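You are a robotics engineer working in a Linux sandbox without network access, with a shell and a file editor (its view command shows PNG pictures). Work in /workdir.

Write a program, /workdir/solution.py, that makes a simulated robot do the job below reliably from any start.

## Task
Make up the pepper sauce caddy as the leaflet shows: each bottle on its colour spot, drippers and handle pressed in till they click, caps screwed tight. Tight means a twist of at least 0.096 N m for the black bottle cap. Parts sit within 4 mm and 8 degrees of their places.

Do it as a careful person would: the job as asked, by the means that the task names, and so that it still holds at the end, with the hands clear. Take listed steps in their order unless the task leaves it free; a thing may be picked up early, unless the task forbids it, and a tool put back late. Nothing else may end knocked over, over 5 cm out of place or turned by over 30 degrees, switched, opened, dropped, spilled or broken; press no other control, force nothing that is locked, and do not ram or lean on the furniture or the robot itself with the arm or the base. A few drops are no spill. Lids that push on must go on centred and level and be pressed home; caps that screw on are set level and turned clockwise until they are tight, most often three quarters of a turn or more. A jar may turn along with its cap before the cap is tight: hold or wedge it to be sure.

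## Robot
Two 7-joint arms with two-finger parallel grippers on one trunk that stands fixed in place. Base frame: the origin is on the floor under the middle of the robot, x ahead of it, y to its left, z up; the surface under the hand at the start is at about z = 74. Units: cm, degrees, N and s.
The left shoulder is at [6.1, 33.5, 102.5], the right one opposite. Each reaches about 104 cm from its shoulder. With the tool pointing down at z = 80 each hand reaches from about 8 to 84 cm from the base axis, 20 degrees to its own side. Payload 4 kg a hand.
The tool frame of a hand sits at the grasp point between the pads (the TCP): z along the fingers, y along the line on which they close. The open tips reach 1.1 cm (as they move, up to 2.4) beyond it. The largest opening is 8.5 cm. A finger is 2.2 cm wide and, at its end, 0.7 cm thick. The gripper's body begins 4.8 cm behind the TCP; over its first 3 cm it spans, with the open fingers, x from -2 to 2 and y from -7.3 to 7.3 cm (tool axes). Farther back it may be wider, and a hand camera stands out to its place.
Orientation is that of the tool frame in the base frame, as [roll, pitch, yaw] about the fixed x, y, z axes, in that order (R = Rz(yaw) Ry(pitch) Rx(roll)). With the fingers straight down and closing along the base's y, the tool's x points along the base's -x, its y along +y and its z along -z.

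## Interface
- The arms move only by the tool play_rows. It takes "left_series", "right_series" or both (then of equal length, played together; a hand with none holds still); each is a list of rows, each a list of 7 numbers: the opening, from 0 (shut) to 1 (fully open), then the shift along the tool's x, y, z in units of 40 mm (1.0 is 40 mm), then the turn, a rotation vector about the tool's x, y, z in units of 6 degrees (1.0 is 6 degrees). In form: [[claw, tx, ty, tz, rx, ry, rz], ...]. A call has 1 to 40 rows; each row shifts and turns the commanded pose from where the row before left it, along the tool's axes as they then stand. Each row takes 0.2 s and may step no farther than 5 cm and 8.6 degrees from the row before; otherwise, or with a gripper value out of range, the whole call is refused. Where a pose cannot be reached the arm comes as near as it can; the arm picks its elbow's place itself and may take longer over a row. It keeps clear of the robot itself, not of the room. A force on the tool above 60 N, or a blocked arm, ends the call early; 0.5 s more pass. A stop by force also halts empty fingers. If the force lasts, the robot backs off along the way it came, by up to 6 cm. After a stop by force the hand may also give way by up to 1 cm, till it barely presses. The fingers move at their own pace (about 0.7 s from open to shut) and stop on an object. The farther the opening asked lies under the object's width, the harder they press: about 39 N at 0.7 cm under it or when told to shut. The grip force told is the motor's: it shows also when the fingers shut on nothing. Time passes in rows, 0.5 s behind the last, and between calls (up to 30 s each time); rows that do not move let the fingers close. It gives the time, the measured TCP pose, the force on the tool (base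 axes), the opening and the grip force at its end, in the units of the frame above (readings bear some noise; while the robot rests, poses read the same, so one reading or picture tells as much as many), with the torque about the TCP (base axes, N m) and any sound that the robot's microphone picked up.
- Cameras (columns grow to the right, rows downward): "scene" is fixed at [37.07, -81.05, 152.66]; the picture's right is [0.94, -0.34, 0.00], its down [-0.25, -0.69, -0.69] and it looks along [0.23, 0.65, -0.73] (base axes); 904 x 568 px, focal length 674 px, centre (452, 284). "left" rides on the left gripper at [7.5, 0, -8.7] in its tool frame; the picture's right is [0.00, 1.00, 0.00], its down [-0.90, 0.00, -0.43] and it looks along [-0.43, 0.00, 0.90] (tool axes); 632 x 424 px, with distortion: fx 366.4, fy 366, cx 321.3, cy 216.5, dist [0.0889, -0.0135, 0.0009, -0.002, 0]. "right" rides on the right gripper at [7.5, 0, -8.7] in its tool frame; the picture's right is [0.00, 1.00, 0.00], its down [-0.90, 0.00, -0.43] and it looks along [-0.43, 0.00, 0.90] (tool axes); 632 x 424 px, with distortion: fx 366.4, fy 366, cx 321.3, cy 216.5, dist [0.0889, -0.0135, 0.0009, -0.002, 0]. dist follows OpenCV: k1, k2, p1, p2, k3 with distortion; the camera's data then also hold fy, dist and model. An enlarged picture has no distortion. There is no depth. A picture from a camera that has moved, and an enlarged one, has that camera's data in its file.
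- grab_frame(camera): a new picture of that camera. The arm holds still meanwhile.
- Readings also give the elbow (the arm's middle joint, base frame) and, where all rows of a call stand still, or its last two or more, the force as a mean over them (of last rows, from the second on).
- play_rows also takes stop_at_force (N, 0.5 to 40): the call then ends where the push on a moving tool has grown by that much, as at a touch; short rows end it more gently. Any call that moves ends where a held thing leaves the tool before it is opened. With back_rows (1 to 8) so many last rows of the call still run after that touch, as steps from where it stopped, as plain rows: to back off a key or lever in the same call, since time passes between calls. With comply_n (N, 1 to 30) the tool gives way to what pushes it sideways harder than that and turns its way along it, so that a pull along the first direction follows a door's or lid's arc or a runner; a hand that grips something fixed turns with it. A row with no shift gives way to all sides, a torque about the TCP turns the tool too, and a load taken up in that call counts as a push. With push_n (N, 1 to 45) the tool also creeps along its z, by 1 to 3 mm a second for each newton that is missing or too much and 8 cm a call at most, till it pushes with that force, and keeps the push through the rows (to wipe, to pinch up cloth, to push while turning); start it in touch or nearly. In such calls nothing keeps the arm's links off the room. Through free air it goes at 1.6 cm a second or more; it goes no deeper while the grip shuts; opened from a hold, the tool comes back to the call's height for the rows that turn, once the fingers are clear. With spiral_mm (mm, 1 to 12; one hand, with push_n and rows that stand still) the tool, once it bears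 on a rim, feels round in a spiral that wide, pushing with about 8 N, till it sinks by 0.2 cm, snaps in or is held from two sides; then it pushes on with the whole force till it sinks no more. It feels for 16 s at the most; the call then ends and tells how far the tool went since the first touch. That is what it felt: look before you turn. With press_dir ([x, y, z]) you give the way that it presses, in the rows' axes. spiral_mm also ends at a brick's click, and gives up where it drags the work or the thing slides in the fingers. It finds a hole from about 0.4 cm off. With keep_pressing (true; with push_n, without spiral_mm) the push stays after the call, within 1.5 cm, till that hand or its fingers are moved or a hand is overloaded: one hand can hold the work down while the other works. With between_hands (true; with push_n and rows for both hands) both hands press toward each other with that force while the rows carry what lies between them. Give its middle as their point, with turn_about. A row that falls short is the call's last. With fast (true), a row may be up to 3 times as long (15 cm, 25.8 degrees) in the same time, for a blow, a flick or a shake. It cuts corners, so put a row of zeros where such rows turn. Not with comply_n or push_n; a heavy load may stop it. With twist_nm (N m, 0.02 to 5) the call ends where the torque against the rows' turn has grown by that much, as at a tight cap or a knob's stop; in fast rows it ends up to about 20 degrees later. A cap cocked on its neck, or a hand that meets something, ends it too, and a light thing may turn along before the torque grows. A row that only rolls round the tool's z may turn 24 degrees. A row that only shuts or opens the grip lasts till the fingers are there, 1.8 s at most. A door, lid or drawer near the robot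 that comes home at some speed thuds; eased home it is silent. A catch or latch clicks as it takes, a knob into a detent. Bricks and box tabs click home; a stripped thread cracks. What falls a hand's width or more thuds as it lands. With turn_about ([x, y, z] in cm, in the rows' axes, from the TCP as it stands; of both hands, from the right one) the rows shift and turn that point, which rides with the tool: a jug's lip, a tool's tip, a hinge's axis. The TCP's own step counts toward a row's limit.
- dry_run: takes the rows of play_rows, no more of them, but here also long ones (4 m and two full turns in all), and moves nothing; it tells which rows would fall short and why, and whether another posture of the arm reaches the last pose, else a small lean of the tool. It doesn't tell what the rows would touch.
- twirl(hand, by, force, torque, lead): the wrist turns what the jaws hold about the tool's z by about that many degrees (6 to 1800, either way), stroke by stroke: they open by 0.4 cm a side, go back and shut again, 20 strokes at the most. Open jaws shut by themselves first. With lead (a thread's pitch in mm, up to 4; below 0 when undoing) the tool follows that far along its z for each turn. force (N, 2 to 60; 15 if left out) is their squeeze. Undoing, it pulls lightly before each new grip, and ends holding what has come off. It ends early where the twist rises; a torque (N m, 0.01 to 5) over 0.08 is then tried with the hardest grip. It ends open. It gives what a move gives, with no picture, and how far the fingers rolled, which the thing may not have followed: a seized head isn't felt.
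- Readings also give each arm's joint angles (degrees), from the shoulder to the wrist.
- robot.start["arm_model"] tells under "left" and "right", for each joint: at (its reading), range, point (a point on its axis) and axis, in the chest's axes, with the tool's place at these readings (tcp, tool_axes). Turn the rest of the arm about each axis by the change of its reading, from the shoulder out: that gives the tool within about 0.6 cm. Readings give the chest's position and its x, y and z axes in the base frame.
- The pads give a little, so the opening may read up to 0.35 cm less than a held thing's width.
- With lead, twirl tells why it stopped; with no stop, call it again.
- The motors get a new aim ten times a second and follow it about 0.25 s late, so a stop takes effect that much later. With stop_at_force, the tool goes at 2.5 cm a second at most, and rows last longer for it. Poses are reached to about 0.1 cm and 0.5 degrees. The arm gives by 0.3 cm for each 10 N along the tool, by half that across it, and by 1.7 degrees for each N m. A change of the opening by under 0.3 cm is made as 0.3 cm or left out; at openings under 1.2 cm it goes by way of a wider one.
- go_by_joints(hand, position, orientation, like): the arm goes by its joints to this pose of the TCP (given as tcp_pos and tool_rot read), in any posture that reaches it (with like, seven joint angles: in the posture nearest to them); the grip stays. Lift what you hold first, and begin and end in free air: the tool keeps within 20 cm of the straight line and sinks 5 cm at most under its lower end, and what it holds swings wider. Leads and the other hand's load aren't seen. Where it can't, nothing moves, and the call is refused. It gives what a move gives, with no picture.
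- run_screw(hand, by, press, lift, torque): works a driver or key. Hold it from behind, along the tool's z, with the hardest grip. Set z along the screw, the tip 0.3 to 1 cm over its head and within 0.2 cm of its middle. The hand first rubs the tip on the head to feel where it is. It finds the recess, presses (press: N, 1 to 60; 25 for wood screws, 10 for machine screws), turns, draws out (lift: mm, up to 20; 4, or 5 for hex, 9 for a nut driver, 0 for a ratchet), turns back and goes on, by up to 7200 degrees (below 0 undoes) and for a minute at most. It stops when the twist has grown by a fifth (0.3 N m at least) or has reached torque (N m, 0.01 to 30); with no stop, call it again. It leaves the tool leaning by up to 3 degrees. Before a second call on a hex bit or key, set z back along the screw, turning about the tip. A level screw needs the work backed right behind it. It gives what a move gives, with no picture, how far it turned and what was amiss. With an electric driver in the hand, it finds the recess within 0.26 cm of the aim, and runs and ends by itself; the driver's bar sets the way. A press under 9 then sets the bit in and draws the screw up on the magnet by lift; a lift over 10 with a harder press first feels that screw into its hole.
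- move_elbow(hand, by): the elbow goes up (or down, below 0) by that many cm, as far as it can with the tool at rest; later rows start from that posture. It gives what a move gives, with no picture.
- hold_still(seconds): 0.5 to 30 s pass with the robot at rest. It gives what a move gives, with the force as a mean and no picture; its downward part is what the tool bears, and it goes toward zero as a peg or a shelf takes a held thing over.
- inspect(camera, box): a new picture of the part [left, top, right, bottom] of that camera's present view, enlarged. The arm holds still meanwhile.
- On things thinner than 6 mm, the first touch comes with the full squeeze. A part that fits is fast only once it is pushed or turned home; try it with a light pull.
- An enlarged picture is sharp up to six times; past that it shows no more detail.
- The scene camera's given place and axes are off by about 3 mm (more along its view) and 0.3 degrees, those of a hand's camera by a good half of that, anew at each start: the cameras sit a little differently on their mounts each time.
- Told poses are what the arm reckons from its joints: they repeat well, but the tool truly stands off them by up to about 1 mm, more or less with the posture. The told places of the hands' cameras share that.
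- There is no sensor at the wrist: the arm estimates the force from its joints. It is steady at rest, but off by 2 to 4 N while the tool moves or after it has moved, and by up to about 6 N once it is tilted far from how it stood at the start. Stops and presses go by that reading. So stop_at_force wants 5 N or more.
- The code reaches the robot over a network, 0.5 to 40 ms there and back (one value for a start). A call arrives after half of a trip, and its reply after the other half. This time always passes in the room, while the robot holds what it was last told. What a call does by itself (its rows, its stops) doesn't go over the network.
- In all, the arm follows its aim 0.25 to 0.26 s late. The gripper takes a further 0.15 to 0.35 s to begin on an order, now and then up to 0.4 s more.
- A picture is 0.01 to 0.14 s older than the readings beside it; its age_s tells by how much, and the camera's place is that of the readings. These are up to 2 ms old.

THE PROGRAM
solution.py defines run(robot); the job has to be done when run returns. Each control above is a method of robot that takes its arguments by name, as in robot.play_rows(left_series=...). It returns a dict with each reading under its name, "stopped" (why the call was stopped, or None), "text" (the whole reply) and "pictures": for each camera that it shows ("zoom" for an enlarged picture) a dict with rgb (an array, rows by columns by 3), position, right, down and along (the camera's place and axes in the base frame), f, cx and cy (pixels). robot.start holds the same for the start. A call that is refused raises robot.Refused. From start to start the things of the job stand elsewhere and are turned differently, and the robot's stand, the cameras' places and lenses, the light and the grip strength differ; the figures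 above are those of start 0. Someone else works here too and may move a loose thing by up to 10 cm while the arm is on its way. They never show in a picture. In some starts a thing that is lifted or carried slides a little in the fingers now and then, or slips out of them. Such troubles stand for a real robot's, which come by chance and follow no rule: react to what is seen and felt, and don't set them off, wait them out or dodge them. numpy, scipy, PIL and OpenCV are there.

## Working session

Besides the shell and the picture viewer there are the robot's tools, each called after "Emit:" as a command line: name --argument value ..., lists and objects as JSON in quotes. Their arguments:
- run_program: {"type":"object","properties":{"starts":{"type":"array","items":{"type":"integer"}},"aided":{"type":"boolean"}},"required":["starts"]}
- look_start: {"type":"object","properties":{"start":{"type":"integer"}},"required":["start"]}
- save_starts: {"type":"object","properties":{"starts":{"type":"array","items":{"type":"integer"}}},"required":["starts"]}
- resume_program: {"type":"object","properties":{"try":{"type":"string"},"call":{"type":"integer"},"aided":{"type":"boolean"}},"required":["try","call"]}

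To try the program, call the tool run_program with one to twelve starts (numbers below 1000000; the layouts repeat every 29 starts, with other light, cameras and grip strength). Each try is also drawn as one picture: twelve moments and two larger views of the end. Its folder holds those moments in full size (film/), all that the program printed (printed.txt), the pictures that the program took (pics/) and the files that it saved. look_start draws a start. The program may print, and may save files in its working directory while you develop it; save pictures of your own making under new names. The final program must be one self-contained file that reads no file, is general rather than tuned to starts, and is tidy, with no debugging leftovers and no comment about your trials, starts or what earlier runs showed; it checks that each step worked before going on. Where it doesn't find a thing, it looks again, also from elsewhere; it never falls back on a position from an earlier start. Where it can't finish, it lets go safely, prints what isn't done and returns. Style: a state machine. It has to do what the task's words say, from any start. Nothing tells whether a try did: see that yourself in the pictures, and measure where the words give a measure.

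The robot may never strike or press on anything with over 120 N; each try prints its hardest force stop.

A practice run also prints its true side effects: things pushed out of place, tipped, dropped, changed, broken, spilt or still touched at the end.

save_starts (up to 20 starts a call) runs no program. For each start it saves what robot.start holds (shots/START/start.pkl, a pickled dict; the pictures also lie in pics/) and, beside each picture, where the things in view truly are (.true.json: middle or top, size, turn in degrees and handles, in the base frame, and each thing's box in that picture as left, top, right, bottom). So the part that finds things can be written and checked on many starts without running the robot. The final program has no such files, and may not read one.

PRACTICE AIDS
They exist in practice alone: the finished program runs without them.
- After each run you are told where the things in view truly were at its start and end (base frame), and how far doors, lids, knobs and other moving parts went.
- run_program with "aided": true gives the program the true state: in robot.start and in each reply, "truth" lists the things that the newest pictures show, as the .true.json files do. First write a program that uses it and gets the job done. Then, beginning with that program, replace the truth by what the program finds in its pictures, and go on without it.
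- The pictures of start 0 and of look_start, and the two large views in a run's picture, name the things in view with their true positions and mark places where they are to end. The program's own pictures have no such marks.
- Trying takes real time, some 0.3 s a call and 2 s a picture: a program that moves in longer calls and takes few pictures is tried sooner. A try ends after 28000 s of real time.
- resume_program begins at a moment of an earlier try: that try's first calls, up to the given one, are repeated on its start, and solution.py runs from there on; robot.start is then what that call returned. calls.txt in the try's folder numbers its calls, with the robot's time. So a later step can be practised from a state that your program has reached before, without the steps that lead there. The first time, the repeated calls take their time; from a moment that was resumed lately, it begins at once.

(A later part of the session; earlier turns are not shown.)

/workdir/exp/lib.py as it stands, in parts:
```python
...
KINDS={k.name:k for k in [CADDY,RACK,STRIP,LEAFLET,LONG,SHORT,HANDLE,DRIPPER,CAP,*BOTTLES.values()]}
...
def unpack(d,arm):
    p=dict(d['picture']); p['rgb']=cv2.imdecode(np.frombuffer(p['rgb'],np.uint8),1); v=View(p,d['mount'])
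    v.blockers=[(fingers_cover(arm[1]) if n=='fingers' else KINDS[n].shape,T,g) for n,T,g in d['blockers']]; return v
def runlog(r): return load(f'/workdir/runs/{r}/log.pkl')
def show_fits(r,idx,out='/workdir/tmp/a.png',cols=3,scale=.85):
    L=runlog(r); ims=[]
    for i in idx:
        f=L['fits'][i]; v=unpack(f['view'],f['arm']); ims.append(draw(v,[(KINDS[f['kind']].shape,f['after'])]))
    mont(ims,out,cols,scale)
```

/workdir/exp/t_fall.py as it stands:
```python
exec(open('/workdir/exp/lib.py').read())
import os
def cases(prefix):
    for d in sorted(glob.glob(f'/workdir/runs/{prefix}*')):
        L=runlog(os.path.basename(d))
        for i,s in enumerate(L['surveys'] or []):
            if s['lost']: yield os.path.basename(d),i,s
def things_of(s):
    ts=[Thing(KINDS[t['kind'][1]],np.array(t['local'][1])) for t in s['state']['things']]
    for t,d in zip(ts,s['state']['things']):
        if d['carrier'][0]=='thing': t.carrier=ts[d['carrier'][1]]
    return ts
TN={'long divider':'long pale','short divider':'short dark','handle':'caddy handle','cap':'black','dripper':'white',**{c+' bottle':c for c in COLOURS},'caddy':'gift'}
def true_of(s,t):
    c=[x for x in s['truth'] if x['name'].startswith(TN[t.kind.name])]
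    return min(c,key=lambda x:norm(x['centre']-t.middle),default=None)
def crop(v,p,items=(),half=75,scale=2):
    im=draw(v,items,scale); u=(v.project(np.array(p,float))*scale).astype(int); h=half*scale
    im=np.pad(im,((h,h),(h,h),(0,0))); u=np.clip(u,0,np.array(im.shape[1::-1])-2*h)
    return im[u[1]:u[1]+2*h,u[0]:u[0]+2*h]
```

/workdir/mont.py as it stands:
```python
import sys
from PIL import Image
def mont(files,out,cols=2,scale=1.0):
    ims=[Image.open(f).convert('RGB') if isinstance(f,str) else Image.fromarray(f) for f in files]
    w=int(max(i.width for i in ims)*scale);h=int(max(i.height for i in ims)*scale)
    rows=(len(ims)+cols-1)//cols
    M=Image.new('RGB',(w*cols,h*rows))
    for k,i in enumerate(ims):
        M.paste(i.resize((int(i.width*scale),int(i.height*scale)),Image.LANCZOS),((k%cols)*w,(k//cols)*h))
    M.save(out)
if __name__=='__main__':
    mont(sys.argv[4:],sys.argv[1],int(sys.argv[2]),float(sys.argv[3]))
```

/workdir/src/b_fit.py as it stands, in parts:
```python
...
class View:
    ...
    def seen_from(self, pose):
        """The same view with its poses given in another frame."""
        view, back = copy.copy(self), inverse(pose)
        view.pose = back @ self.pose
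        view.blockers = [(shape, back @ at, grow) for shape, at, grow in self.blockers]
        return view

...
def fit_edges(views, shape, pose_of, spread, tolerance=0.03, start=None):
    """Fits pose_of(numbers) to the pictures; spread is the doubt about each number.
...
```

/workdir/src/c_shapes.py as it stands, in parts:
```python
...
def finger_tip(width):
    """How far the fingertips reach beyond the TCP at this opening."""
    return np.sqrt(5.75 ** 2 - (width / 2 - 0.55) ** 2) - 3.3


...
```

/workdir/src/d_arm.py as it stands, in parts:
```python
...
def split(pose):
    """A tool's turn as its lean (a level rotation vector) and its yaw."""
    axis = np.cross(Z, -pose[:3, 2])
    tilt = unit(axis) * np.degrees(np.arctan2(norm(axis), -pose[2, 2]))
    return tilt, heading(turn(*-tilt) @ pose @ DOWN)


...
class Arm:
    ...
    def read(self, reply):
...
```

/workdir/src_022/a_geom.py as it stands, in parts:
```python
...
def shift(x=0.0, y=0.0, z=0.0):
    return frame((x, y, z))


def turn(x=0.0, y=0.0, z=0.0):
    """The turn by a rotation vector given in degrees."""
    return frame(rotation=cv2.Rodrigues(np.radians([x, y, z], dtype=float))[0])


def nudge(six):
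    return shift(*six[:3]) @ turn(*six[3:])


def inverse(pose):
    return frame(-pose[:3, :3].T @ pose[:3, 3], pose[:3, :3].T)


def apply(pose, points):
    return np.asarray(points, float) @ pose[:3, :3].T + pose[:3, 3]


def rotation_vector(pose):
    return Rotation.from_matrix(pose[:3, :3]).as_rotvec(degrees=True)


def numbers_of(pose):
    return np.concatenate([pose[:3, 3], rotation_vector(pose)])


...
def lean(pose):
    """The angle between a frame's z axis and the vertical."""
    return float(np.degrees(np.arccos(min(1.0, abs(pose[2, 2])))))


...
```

View /workdir/runs/024_start71/film.png

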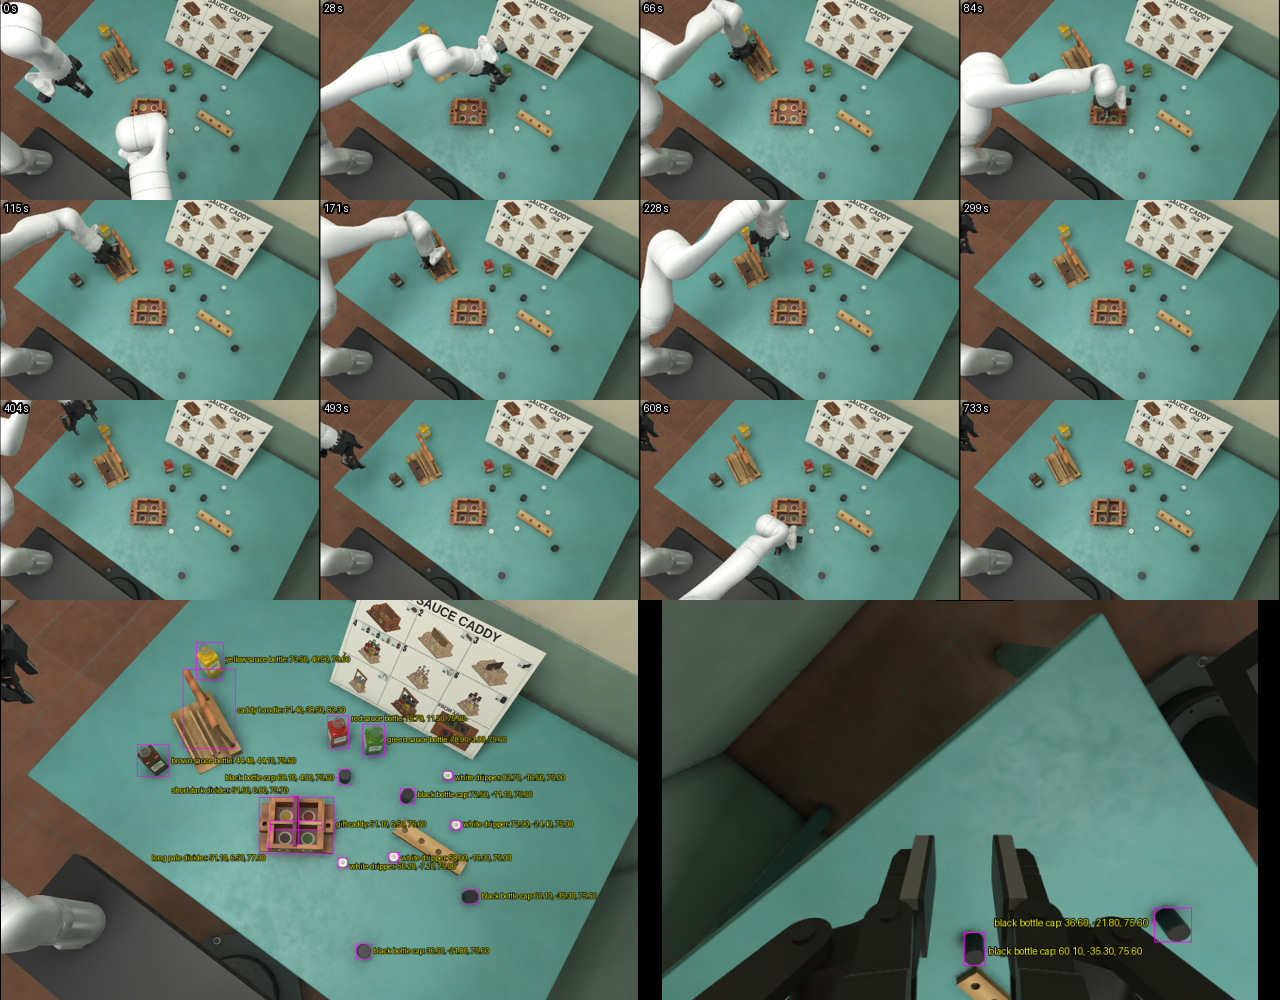

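```bash
cd /workdir; cut -c1-200 runs/024_start71/log.txt | grep -v "play_rows {}" | sed -n '/#21 load/,$p' | head -70; python3 - <<'E'
exec(open('/workdir/exp/lib.py').read())
show_fits('024_start71',[15,16,19,21],cols=2,scale=1)
E
```

```text
[266 621s]    #21 load short divider sup 0.71 [-0.06 -0.    0.06 -0.01  0.43  0.08] true short dar d[-0.16 -0.11  0.  ] yaw-1 tilt3
[267 621s]    #22 see caddy sup 0.81 [-0.01 -0.02  0.02  0.    0.   -0.02] true gift cadd d[-0.22 -0.18  0.04] yaw0 tilt0
[271 627s]      play_rows {'stop_at_force': 7} off [0.06 0.04 0.15] F [-1.1 -1.5  3.3] T [ 0.08 -0.19 -0.05] w 0.8 | None | stops so far: 2, the hardest at 72 N
[272 627s]    #23 load short divider sup 0.73 [ 0.04 -0.03 -0.03 -0.03  1.4   0.24] true short dar d[-0.18 -0.14 -0.08] yaw-0 tilt4
[272 627s] enter left [ 0.14  0.1   3.82  0.27 -1.9  -0.39] misses 1
[273 630s]      play_rows {'stop_at_force': 9} off [0.02 0.07 2.88] F [-0.1 -0.7 -1. ] T [ 0.03 -0.1  -0.01] w 0.8 | stopped in row 8 (right hand): the force on the tool changed by as much as was aske
[273 630s] lower left [ 0.13  0.15  2.21  0.27 -2.   -0.29] misses 1
[275 631s]    #24 load short divider sup 0.53 [ 1.53  0.   -1.21 -0.08 11.75  0.08] true short dar d[-1.22 -0.88 -1.87] yaw-0 tilt18
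[275 631s] TROUBLE the short divider has swung in the fingers 
[279 639s]    #25 load short divider sup 0.85 [-0.75 -0.06  0.37  0.05  4.63 -0.01] true short dar d[-0.23 -0.01 -0.3 ] yaw0 tilt5
[281 645s]      play_rows {'stop_at_force': 9} off [-0.08 -0.03  0.98] F [ 0.9  0.1 -0.1] T [-0.08  0.11  0.02] w 0.8 | stopped in row 21 (right hand): the force on the tool changed by as much as was 
[281 645s] set_down left [-0.05 -0.07 -0.13  0.04 -0.07 -0.03] misses 0
[284 647s]    #26 see short divider sup 0.84 [-0.05 -0.08 -0.16 -0.27  0.18  0.01] true short dar d[-0.12 -0.06  0.16] yaw-0 tilt0
[284 647s] plan == short divider: right lean 10 at [ 54. -45.]
[287 649s]    #27 see short divider sup 0.81 [ 0.02 -0.06 -0.09 -0.    0.   -0.05] true short dar d[-0.18 -0.03  0.09] yaw0 tilt0
[289 652s]      play_rows {'stop_at_force': 12} off [ 0.03  0.03 -0.06] F [-0.9  0.   0.4] T [-0.02 -0.21 -0.1 ] w 2.81 | None | stops so far: 2, the hardest at 72 N
[291 655s] take w 0.8 g 39.5 F [-0.3  0.1 -0.5]
[294 660s]    #28 load short divider sup 0.73 [ 0.04 -0.08 -0.08 -0.09 -0.16  0.12] true short dar d[-0.11 -0.18  0.07] yaw1 tilt0
[295 660s]    #29 see caddy sup 0.80 [ 0.01  0.2  -0.02  0.    0.    0.22] true gift cadd d[-0.15 -0.18  0.06] yaw0 tilt0
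[299 666s]      play_rows {'stop_at_force': 7} off [ 0.03 -0.01  0.52] F [-1.2 -0.3  1.2] T [-0.04 -0.13  0.04] w 0.8 | stopped in row 10 (right hand): the force on the tool changed by as much as was 
[299 666s] enter left [ 0.07  0.03  4.09 -0.   -0.54 -0.02] misses 2
[300 667s] TROUBLE the short divider does not go in 
[304 674s]    #30 load short divider sup 0.91 [-0.02  0.06  0.01 -0.   -0.32 -0.21] true short dar d[-0.12 -0.1   0.12] yaw-0 tilt0
[306 679s]      play_rows {'stop_at_force': 9} off [-0.07  0.05  0.97] F [-0.1  0.6  0.4] T [ 0.05  0.06 -0.06] w 0.8 | stopped in row 20 (right hand): the force on the tool changed by as much as was 
[306 679s] set_down left [-0.    0.07 -0.07 -0.27  0.08  0.13] misses 0
[309 682s]    #31 see short divider sup 0.85 [ 0.01  0.04 -0.14 -0.24  0.31  0.11] true short dar d[-0.07 -0.12  0.14] yaw-0 tilt0
[309 682s] plan == short divider: right lean 10 at [ 51. -33.]
[312 684s]    #32 see short divider sup 0.88 [ 0.08  0.07 -0.02 -0.    0.    0.16] true short dar d[-0.08 -0.2   0.02] yaw-0 tilt0
[314 688s]      play_rows {'stop_at_force': 12} off [ 0.07 -0.08 -0.03] F [-0.8 -0.1  0.4] T [-0.09 -0.13  0.07] w 2.81 | None | stops so far: 2, the hardest at 72 N
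[316 690s] take w 0.8 g 40.4 F [-0.5 -0.9 -1.1]
[319 695s]    #33 load short divider sup 0.74 [-0.26 -0.07  0.12  0.04 -4.26 -0.25] true short dar d[ 0.04 -0.11  0.24] yaw-0 tilt0
[320 695s]    #34 see caddy sup 0.82 [-0.    0.01  0.02  0.    0.   -0.03] true gift cadd d[-0.14 -0.17  0.05] yaw0 tilt0
[326 702s]      play_rows {'stop_at_force': 7} off [ 0.23 -0.02  0.03] F [ 1.  -1.2 -0.2] T [0.09 0.16 0.09] w 0.8 | None | stops so far: 2, the hardest at 72 N
[327 702s]    #35 load short divider sup 0.81 [-0.01 -0.02  0.03 -0.06  0.07  0.11] true short dar d[-0.19 -0.19 -0.2 ] yaw0 tilt4
[327 702s] enter left [-0.03  0.05  3.55  0.15 -0.11  0.01] misses 3
[328 706s]      play_rows {'stop_at_force': 9} off [0.24 0.04 1.11] F [0.7 0.2 0.7] T [-0.08  0.24  0.13] w 0.8 | stopped in row 13 (right hand): the force on the tool changed by as much as was asked;
[328 706s] lower left [-0.01  0.09  0.71  0.15  0.19  0.01] misses 3
[330 707s]    #36 load short divider sup 0.78 [-0.05  0.01  0.03  0.04 -0.43 -0.11] true short dar d[-0.11 -0.19 -0.12] yaw-0 tilt4
[331 707s]    #37 see caddy sup 0.82 [-0.01 -0.02  0.    0.    0.   -0.11] true gift cadd d[-0.17 -0.17  0.04] yaw0 tilt0
[338 715s]      play_rows {'stop_at_force': 7} off [ 0.03 -0.03  0.09] F [-1.2 -0.5  1.3] T [ 0.04 -0.24  0.1 ] w 0.8 | None | stops so far: 2, the hardest at 72 N
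[339 715s]    #38 load short divider sup 0.79 [ 0.1   0.02 -0.04 -0.05  0.74  0.1 ] true short dar d[-0.16 -0.17 -0.26] yaw-1 tilt5
[339 715s] enter left [ 0.13  0.03  3.8  -0.16 -0.92 -0.26] misses 4
[340 718s]      play_rows {'stop_at_force': 9} off [0.28 0.2  2.26] F [ 0.2 -0.8 -0.1] T [ 0.06  0.12 -0.07] w 0.8 | stopped in row 11 (right hand): the force on the tool changed by as much as was ask
[340 718s] lower left [ 0.56  0.09  1.78 -0.07 -1.92 -0.33] misses 4
[342 720s]    #39 load short divider sup 0.80 [ 1.01 -0.03 -0.83  0.08 19.19  0.33] true short dar d[-0.88 -0.63 -1.86] yaw-0 tilt21
[342 720s] TROUBLE the short divider has swung in the fingers 
[343 723s]      play_rows {'stop_at_force': 8} off [0.02 0.03 2.18] F [0.4 0.6 0.5] T [-0.18 -0.02 -0.05] w 0.8 | stopped in row 12 (right hand): the force on the tool changed by as much as was asked;
[347 733s] finish 
[347 733s] END real 1354 left 8
```

View /workdir/tmp/a.png

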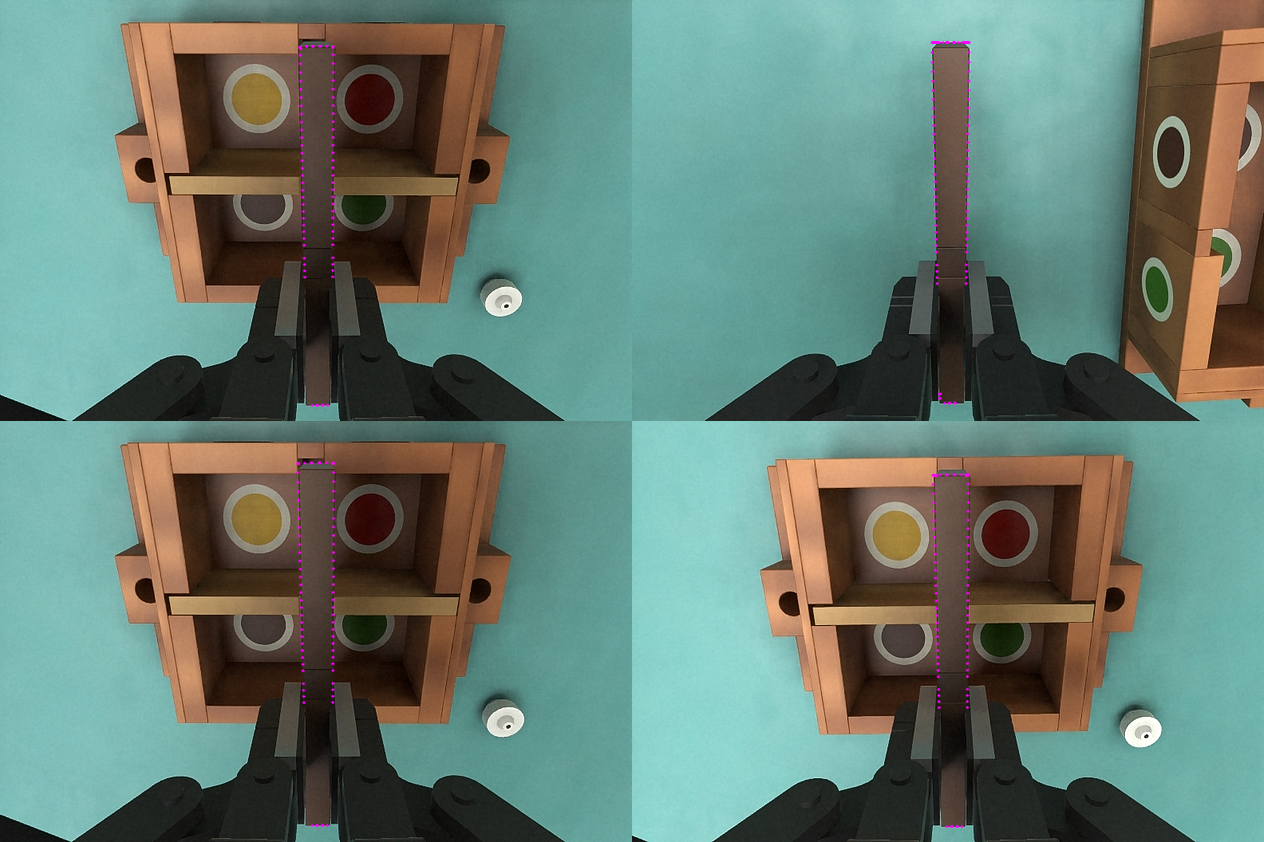

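```bash
cd /workdir; cat > exp/t_swing.py <<'E'
exec(open('/workdir/exp/t_fall.py').read())
def loads(prefixes,kinds=('long divider','short divider')):
    for pre in prefixes:
        for d in sorted(glob.glob(f'/workdir/runs/{pre}*')):
            r=os.path.basename(d)
            try: L=runlog(r)
            except Exception: continue
            for i,f in enumerate(L['fits']):
                if f['tag']=='load' and f['kind'] in kinds:
                    t=[x for x in f['truth'] if x['name'].startswith(TN[f['kind']])]
                    if t: yield r,i,f,t[0]
if __name__=='__main__':
  for r,i,f,t in loads(sys.argv[1:]):
    k=KINDS[f['kind']]; d=f['after']@inverse(f['before']); T=f['arm'][0]
    sw=rotation_vector(inverse(T)@d@T)[1]
    e=inverse(f['after'])[:3,:3]@(t['centre']-apply(f['after'],k.middle))
    if f['state']=='aim': print(r,i,f['kind'][:5],f['state'],f"sup {f['support']:.2f} lean {lean(T):.0f} swing {sw:.1f} tilt est {lean(f['after']):.1f} true {t['tilt']} err",e, '<<<' if abs(lean(f['after'])-t['tilt'])>1.6 else '')
E
python3 exp/t_swing.py 019 020 021 022 024 | awk '{print}' | cut -c1-130
```

```text
019_start0 4 long  aim sup 0.82 lean 0 swing -0.0 tilt est 0.3 true 0 err [-0.23 -0.01  0.11] 
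019_start1 4 long  aim sup 0.85 lean 0 swing 0.1 tilt est 0.5 true 0 err [-0.03  0.18  0.01] 
019_start1 9 short aim sup 0.63 lean 0 swing -0.1 tilt est 0.3 true 0 err [-0.16  0.11 -0.02] 
019_start2 4 long  aim sup 0.72 lean 0 swing 0.2 tilt est 0.3 true 0 err [-0.07  0.01  0.02] 
019_start2 11 short aim sup 0.74 lean 61 swing -0.7 tilt est 89.8 true 90 err [-0.07  0.09 -0.01] 
019_start2 14 short aim sup 0.93 lean 30 swing 0.8 tilt est 0.8 true 0 err [ 0.15 -0.03 -0.01] 
019_start2 17 short aim sup 0.59 lean 0 swing -1.2 tilt est 1.3 true 1 err [-0.07 -0.01  0.04] 
019_start3 5 long  aim sup 0.74 lean 10 swing 0.2 tilt est 0.5 true 1 err [-0.02 -0.1   0.01] 
019_start4 2 long  aim sup 0.77 lean 45 swing -3.0 tilt est 89.9 true 90 err [-0.02 -0.01 -0.05] 
019_start4 5 long  aim sup 0.85 lean 0 swing 0.5 tilt est 89.6 true 90 err [-0.11  0.14 -0.18] 
019_start4 8 long  aim sup 0.81 lean 0 swing 1.2 tilt est 88.9 true 90 err [-0.24  0.13 -0.23] 
019_start4 11 long  aim sup 0.81 lean 0 swing 0.7 tilt est 89.5 true 89 err [-0.25  0.13 -0.19] 
019_start4 14 long  aim sup 0.85 lean 0 swing 0.6 tilt est 89.5 true 89 err [-0.2   0.17 -0.14] 
019_start4 17 long  aim sup 0.84 lean 0 swing 0.6 tilt est 89.3 true 90 err [-0.14  0.11 -0.15] 
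019_start4 20 long  aim sup 0.81 lean 0 swing -1.2 tilt est 88.7 true 91 err [-0.1   0.15 -0.2 ] <<<
019_start4 23 long  aim sup 0.80 lean 0 swing -0.0 tilt est 89.8 true 89 err [-0.16  0.18 -0.2 ] 
019_start4 26 long  aim sup 0.85 lean 0 swing 0.1 tilt est 89.9 true 90 err [-0.35  0.09 -0.15] 
019_start4 29 long  aim sup 0.85 lean 0 swing -0.2 tilt est 89.8 true 89 err [-0.13  0.09 -0.1 ] 
019_start4 32 long  aim sup 0.80 lean 0 swing 0.2 tilt est 89.7 true 91 err [-0.41  0.11 -0.15] 
019_start4 35 long  aim sup 0.85 lean 0 swing 0.8 tilt est 89.3 true 90 err [-0.17  0.1  -0.13] 
019_start7 1 long  aim sup 0.70 lean 0 swing 0.2 tilt est 0.2 true 0 err [ 0.01 -0.22  0.09] 
019_start7 8 short aim sup 0.71 lean 0 swing 0.2 tilt est 88.3 true 94 err [ 0.14 -0.14 -0.06] <<<
019_start7 11 short aim sup 0.79 lean 0 swing -0.9 tilt est 89.8 true 90 err [ 0.02 -0.22 -0.02] 
019_start7 14 short aim sup 0.70 lean 1 swing -1.6 tilt est 89.6 true 90 err [ 0.06 -0.2  -0.06] 
019_start7 17 short aim sup 0.67 lean 1 swing -2.0 tilt est 89.3 true 90 err [ 0.   -0.21 -0.03] 
019_start7 20 short aim sup 0.77 lean 1 swing -1.2 tilt est 89.7 true 90 err [ 0.1  -0.17 -0.06] 
019_start7 23 short aim sup 0.69 lean 0 swing -1.7 tilt est 89.4 true 90 err [ 0.03 -0.23 -0.06] 
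019_start7 26 short aim sup 0.77 lean 0 swing -1.9 tilt est 89.8 true 90 err [-0.01 -0.22 -0.06] 
020_start58 4 long  aim sup 0.89 lean 10 swing -0.6 tilt est 0.9 true 1 err [-0.1   0.08  0.07] 
020_start58 6 long  aim sup 0.87 lean 9 swing 0.0 tilt est 0.2 true 0 err [-0.03  0.07  0.04] 
020_start58 11 short aim sup 0.61 lean 0 swing -0.0 tilt est 0.2 true 0 err [ 0.04 -0.04  0.05] 
020_start59 4 long  aim sup 0.77 lean 0 swing 0.0 tilt est 0.4 true 0 err [0.   0.02 0.07] 
020_start59 6 long  aim sup 0.76 lean 0 swing -0.8 tilt est 0.7 true 1 err [-0.05  0.08 -0.03] 
020_start59 11 short aim sup 0.73 lean 10 swing -0.2 tilt est 0.2 true 0 err [-0.04  0.    0.11] 
020_start62 1 long  aim sup 0.66 lean 0 swing -0.1 tilt est 0.2 true 0 err [ 0.05  0.21 -0.01] 
020_start62 6 short aim sup 0.60 lean 0 swing -0.4 tilt est 0.6 true 0 err [-0.3  -0.09 -0.04] 
020_start63 4 long  aim sup 0.80 lean 10 swing -0.7 tilt est 1.0 true 0 err [-0.01 -0.13 -0.04] 
020_start63 9 short aim sup 0.66 lean 0 swing -7.2 tilt est 7.1 true 2 err [-0.04 -0.   -0.02] <<<
020_start63 10 short aim sup 0.88 lean 7 swing 3.8 tilt est 3.7 true 5 err [-0.08 -0.14  0.1 ] 
020_start63 13 short aim sup 0.70 lean 10 swing -0.6 tilt est 0.6 true 0 err [-0.19 -0.02 -0.01] 
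020_start64 4 long  aim sup 0.79 lean 0 swing 0.4 tilt est 0.3 true 0 err [ 0.09  0.12 -0.11] 
020_start64 9 short aim sup 0.70 lean 10 swing -0.1 tilt est 0.3 true 0 err [0.01 0.11 0.05] 
020_start65 1 long  aim sup 0.80 lean 0 swing -0.2 tilt est 0.4 true 1 err [ 0.07 -0.24 -0.11] 
020_start65 6 short aim sup 0.67 lean 10 swing -0.6 tilt est 0.7 true 0 err [-0.15 -0.21 -0.01] 
021_start66 5 long  aim sup 0.79 lean 10 swing -0.6 tilt est 0.9 true 1 err [-0.03 -0.11  0.03] 
021_start66 10 short aim sup 0.56 lean 10 swing -0.8 tilt est 1.0 true 1 err [-0.05 -0.04  0.05] 
021_start66 12 short aim sup 0.59 lean 9 swing 0.3 tilt est 0.2 true 0 err [-0.04  0.    0.01] 
021_start67 5 long  aim sup 0.84 lean 10 swing -0.9 tilt est 1.1 true 1 err [ 0.04  0.03 -0.01] 
021_start67 11 short aim sup 0.83 lean 60 swing 1.9 tilt est 89.8 true 90 err [-0.14  0.05  0.07] 
021_start67 14 short aim sup 0.92 lean 45 swing -3.5 tilt est 3.5 true 4 err [ 0.08 -0.02 -0.04] 
021_start67 17 short aim sup 0.77 lean 0 swing -24.9 tilt est 24.8 true 20 err [ 0.12  0.03 -0.01] <<<
021_start67 18 short aim sup 0.93 lean 25 swing 4.9 tilt est 4.8 true 5 err [ 0.07  0.12 -0.06] 
021_start67 21 short aim sup 0.72 lean 10 swing -4.2 tilt est 4.4 true 5 err [ 0.05  0.02 -0.  ] 
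021_start68 1 long  aim sup 0.82 lean 0 swing 0.2 tilt est 0.3 true 0 err [-0.09  0.01  0.01] 
021_start68 6 short aim sup 0.61 lean 0 swing -1.1 tilt est 1.3 true 0 err [-0.09  0.11  0.06] 
021_start69 1 long  aim sup 0.78 lean 1 swing -0.1 tilt est 0.5 true 1 err [-0.05  0.05 -0.05] 
021_start69 6 short aim sup 0.67 lean 10 swing -0.8 tilt est 0.9 true 0 err [-0.02  0.14  0.03] 
021_start70 1 long  aim sup 0.75 lean 0 swing 0.1 tilt est 0.2 true 0 err [ 0.11  0.11 -0.01] 
021_start70 3 long  aim sup 0.76 lean 0 swing 0.2 tilt est 0.6 true 1 err [0.04 0.07 0.05] 
021_start70 8 short aim sup 0.58 lean 10 swing -0.3 tilt est 0.3 true 1 err [-0.01  0.08  0.07] 
021_start71 1 long  aim sup 0.78 lean 0 swing 0.2 tilt est 0.5 true 1 err [ 0.16  0.2  -0.05] 
021_start71 7 short aim sup 0.61 lean 60 swing -0.1 tilt est 89.8 true 91 err [ 0.06  0.04 -0.11] 
022_start67 5 long  aim sup 0.88 lean 60 swing -0.2 tilt est 89.5 true 91 err [-0.03 -0.   -0.  ] 
022_start67 8 long  aim sup 0.85 lean 45 swing 0.1 tilt est 0.4 true 0 err [-0.03 -0.01  0.12] 
022_start67 11 long  aim sup 0.94 lean 45 swing -0.1 tilt est 90.0 true 90 err [ 0.07 -0.01 -0.03] 
022_start69 2 long  aim sup 0.69 lean 0 swing -1.4 tilt est 1.5 true 0 err [-0.34 -0.1  -0.29] 
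022_start69 5 long  aim sup 0.74 lean 2 swing -0.6 tilt est 8.7 true 6 err [ 0.15 -0.06 -0.04] <<<
022_start69 6 long  aim sup 0.86 lean 11 swing 0.8 tilt est 1.1 true 3 err [ 0.06  0.02 -0.1 ] <<<
022_start69 9 long  aim sup 0.88 lean 45 swing -0.1 tilt est 89.8 true 90 err [0.24 0.03 0.06] 
022_start69 12 long  aim sup 0.90 lean 45 swing -0.1 tilt est 0.3 true 180 err [ 0.06 -0.08 -0.17] <<<
022_start69 15 long  aim sup 0.89 lean 45 swing -0.3 tilt est 89.8 true 90 err [-0.02 -0.06  0.07] 
022_start69 20 long  aim sup 0.87 lean 45 swing -0.3 tilt est 0.5 true 1 err [-0.12 -0.06  0.08] 
022_start69 23 long  aim sup 0.95 lean 45 swing 0.4 tilt est 89.7 true 93 err [-0.04 -0.15 -0.59] <<<
022_start69 26 long  aim sup 0.79 lean 45 swing -0.5 tilt est 0.4 true 179 err [ 0.09 -0.06  0.23] <<<
022_start71 1 long  aim sup 0.80 lean 0 swing 0.1 tilt est 0.7 true 1 err [ 0.1   0.17 -0.  ] 
022_start87 5 long  aim sup 0.83 lean 10 swing -0.0 tilt est 0.6 true 1 err [-0.14 -0.09  0.01] 
022_start87 10 short aim sup 0.67 lean 0 swing -0.2 tilt est 0.2 true 0 err [-0.03  0.05 -0.  ] 
022_start91 2 long  aim sup 0.81 lean 60 swing 0.0 tilt est 89.6 true 90 err [ 0.02 -0.05  0.04] 
022_start91 5 long  aim sup 0.83 lean 45 swing 0.9 tilt est 1.1 true 0 err [-0.17  0.1   0.07] 
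022_start91 8 long  aim sup 0.93 lean 45 swing -0.8 tilt est 89.3 true 92 err [-0.07  0.03  0.35] <<<
022_start91 12 long  aim sup 0.94 lean 45 swing -0.2 tilt est 0.2 true 0 err [-0.28  0.01 -0.03] 
022_start91 16 long  aim sup 0.93 lean 45 swing -0.5 tilt est 89.2 true 90 err [ 0.11 -0.1  -0.07] 
022_start91 19 long  aim sup 0.85 lean 45 swing -0.3 tilt est 0.5 true 179 err [-0.06  0.01  0.05] <<<
022_start91 22 long  aim sup 0.94 lean 45 swing 0.2 tilt est 89.8 true 90 err [ 0.06  0.06 -0.11] 
024_start67 5 long  aim sup 0.81 lean 45 swing -1.6 tilt est 89.7 true 91 err [ 0.   -0.04  0.19] 
024_start67 8 long  aim sup 0.84 lean 45 swing -0.1 tilt est 0.3 true 0 err [-0.02  0.01 -0.05] 
024_start67 11 long  aim sup 0.79 lean 0 swing 0.3 tilt est 0.3 true 0 err [-0.05 -0.19  0.02] 
024_start67 17 short aim sup 0.76 lean 10 swing -0.6 tilt est 0.7 true 0 err [-0.04 -0.11  0.04] 
024_start67 19 short aim sup 0.75 lean 9 swing -0.1 tilt est 0.2 true 1 err [-0.02 -0.07  0.02] 
024_start69 1 long  aim sup 0.81 lean 0 swing 0.6 tilt est 0.5 true 0 err [-0.12  0.09 -0.07] 
024_start69 7 short aim sup 0.69 lean 10 swing 0.3 tilt est 0.1 true 0 err [ 0.06  0.04 -0.03] 
024_start71 1 long  aim sup 0.81 lean 0 swing -0.2 tilt est 0.6 true 0 err [ 0.14  0.13 -0.05] 
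024_start71 3 long  aim sup 0.80 lean 0 swing 0.0 tilt est 0.2 true 0 err [0.15 0.19 0.01] 
024_start71 9 short aim sup 0.80 lean 45 swing -0.1 tilt est 90.0 true 88 err [-0.06 -0.17  0.09] <<<
024_start71 12 short aim sup 0.91 lean 45 swing -0.1 tilt est 0.2 true 0 err [-0.14 -0.1   0.05] 
024_start71 15 short aim sup 0.68 lean 0 swing -7.3 tilt est 7.5 true 0 err [ 0.05 -0.03  0.62] <<<
024_start71 16 short aim sup 0.94 lean 8 swing 5.9 tilt est 6.4 true 8 err [ 0.17 -0.13  0.08] <<<
024_start71 19 short aim sup 0.68 lean 0 swing -3.0 tilt est 3.2 true 1 err [-0.22 -0.06  0.26] <<<
024_start71 21 short aim sup 0.71 lean 3 swing 0.4 tilt est 0.7 true 3 err [-0.17 -0.01  0.3 ] <<<
024_start71 24 short aim sup 0.53 lean 3 swing 11.7 tilt est 13.2 true 18 err [-1.04 -0.08 -0.08] <<<
024_start71 25 short aim sup 0.85 lean 11 swing 4.6 tilt est 4.7 true 5 err [-0.   -0.13  0.11] 
024_start71 28 short aim sup 0.73 lean 10 swing -0.2 tilt est 0.3 true 0 err [-0.2  -0.09  0.07] 
024_start71 30 short aim sup 0.91 lean 10 swing -0.3 tilt est 0.5 true 0 err [-0.16  0.05  0.11] 
024_start71 33 short aim sup 0.74 lean 10 swing -4.3 tilt est 3.9 true 0 err [-0.2  -0.11  0.23] <<<
024_start71 36 short aim sup 0.78 lean 15 swing -0.4 tilt est 0.2 true 4 err [-0.2  -0.1   0.27] <<<
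024_start71 39 short aim sup 0.80 lean 16 swing 19.2 tilt est 21.0 true 21 err [-0.28 -0.06  0.1 ] 
024_start87 5 long  aim sup 0.77 lean 60 swing 0.4 tilt est 88.8 true 91 err [ 0.08 -0.14  0.21] <<<
024_start87 8 long  aim sup 0.94 lean 45 swing 3.5 tilt est 3.5 true 0 err [0.1  0.   0.28] <<<
024_start87 11 long  aim sup 0.73 lean 0 swing 0.2 tilt est 0.5 true 0 err [ 0.08  0.04 -0.05] 
024_start87 16 short aim sup 0.67 lean 0 swing -0.7 tilt est 0.7 true 1 err [-0.02  0.    0.05] 
024_start91 1 long  aim sup 0.85 lean 0 swing -0.2 tilt est 0.1 true 0 err [ 0.13 -0.12  0.  ] 
024_start91 7 short aim sup 0.71 lean 0 swing 0.4 tilt est 0.7 true 0 err [ 0.04 -0.12 -0.06] 
024_start95 5 long  aim sup 0.73 lean 45 swing -0.0 tilt est 89.8 true 89 err [-0.37 -0.13  0.12] 
024_start95 8 long  aim sup 0.84 lean 45 swing -0.0 tilt est 0.1 true 0 err [-0.1  -0.03 -0.09] 
024_start95 11 long  aim sup 0.75 lean 10 swing 0.1 tilt est 0.6 true 1 err [0.08 0.13 0.12] 
024_start95 17 short aim sup 0.89 lean 30 swing 0.7 tilt est 0.5 true 1 err [ 0.24 -0.01  0.27] 
024_start95 20 short aim sup 0.65 lean 0 swing -0.5 tilt est 0.2 true 0 err [ 0.01 -0.04  0.08] 
```

```bash
cd /workdir; cat > exp/t_load2.py <<'E'
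exec(open('/workdir/exp/t_swing.py').read().split("if __name__")[0])
def hyps(f,verbose=True):
    k=KINDS[f['kind']]; T,w=f['arm']; v=unpack(f['view'],f['arm']).seen_from(T); local0=inverse(T)@f['before']
    pads=shift(z=finger_tip(w)-0.7); views=[v]
    def fit(local, wide=1, roll=0.4, doubt=0.0):
        pivot = shift(*(inverse(local) @ pads)[:3, 3])
        def local_of(n):
            return pads @ nudge([*n[:5], 0]) @ inverse(pads) @ local @ pivot @ turn(z=n[5]) @ inverse(pivot)
        spread = [0.12 * wide, 0.07, 0.1 * wide, roll, 1.2 * wide, 0.4]
        numbers, support, _ = fit_edges(views, k.shape, local_of, spread)
        return support , local_of(numbers)
    down=-T[2,:3]; lever = np.cross(apply(local0, k.middle) - pads[:3, 3], down)[1]
    out=[]
    for drop in (0,.4,.8):
        for swing in np.sign(lever)*np.arange(0,12,4):
            s,l=fit(shift(*drop*down)@pads@turn(y=swing)@inverse(pads)@local0)
            d=inverse(pads)@l@inverse(local0)@pads
            print(drop,swing,f'{s:.2f}',numbers_of(d)); out.append((s,l))
    return v,out
if __name__=='__main__':
    r=sys.argv[1]; L=runlog(r); ims=[]
    for i in map(int,sys.argv[2:]):
        f=L['fits'][i]; print(i,'mount',numbers_of(f['view']['mount'])); v,out=hyps(f); k=KINDS[f['kind']]
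        for l in (out[0][1],inverse(f['arm'][0])@f['after']):
            e=apply(l,[[k.outline[:,0].max(),0,4.4],[-k.outline[:,0].max(),0,4.4]]); e=e[np.argsort(-e[:,0])]
            ims+=[crop(v,e[0],[(k.shape,l)],30,5),crop(v,e[1],[(k.shape,l)],30,5)]
    mont(ims,'/workdir/tmp/a.png',4,1)
E
python3 exp/t_load2.py 024_start71 15 19 33
```

```text
15 mount [-0.02 -0.1  -0.08  0.03  0.1   0.21]
0 -0.0 0.63 [ 0.06 -0.04 -0.03 -0.03  0.42 -0.25]
0 -4.0 0.66 [ 0.17 -0.04  0.03  0.01 -3.57 -0.34]
0 -8.0 0.67 [ 0.15 -0.02  0.19  0.05 -7.3  -0.32]
0.4 -0.0 0.62 [ 0.08 -0.05  0.34 -0.02 -0.02 -0.31]
0.4 -4.0 0.65 [-0.03 -0.04  0.23  0.02 -3.81 -0.34]
0.4 -8.0 0.68 [-0.02 -0.02  0.35  0.06 -7.61 -0.31]
0.8 -0.0 0.62 [ 0.07 -0.    0.75 -0.    0.07 -0.64]
0.8 -4.0 0.59 [ 0.   -0.04  0.76  0.01 -3.65 -0.19]
0.8 -8.0 0.54 [-0.03 -0.04  0.7   0.02 -7.11 -0.13]
19 mount [-0.02 -0.1  -0.08  0.03  0.1   0.21]
0 -0.0 0.63 [ 0.05 -0.04  0.03 -0.02 -0.   -0.28]
0 -4.0 0.67 [ 0.11 -0.03  0.11  0.02 -3.15 -0.41]
0 -8.0 0.60 [-0.04 -0.03 -0.05  0.06 -7.32 -0.38]
0.4 -0.0 0.66 [-0.03 -0.04  0.17 -0.01 -1.4  -0.32]
0.4 -4.0 0.63 [-0.03 -0.04  0.26  0.02 -3.9  -0.36]
0.4 -8.0 0.65 [-0.06 -0.02  0.41  0.05 -7.26 -0.3 ]
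0.8 -0.0 0.60 [ 0.03 -0.08  0.75 -0.01  0.19  0.01]
0.8 -4.0 0.57 [-0.04 -0.03  0.74  0.02 -3.78 -0.26]
0.8 -8.0 0.53 [-0.07 -0.06  0.73 -0.   -7.06 -0.02]
33 mount [-0.02 -0.1  -0.08  0.03  0.1   0.21]
0 -0.0 0.69 [-0.01 -0.05 -0.07 -0.02  0.22 -0.06]
0 -4.0 0.73 [ 0.02 -0.06  0.02  0.06 -4.21 -0.22]
0 -8.0 0.71 [ 0.06 -0.06  0.04  0.12 -7.05 -0.28]
0.4 -0.0 0.67 [-0.02 -0.06  0.41  0.05 -0.22 -0.22]
0.4 -4.0 0.65 [ 0.   -0.06  0.36  0.1  -3.34 -0.27]
0.4 -8.0 0.67 [-0.21 -0.05  0.31  0.01 -8.52 -0.04]
0.8 -0.0 0.69 [-0.03 -0.08  0.74  0.02  0.51 -0.08]
0.8 -4.0 0.62 [-0.01 -0.03  0.77  0.15 -3.54 -0.32]
0.8 -8.0 0.66 [ 0.05 -0.07  0.78 -0.1  -7.12  0.14]
```

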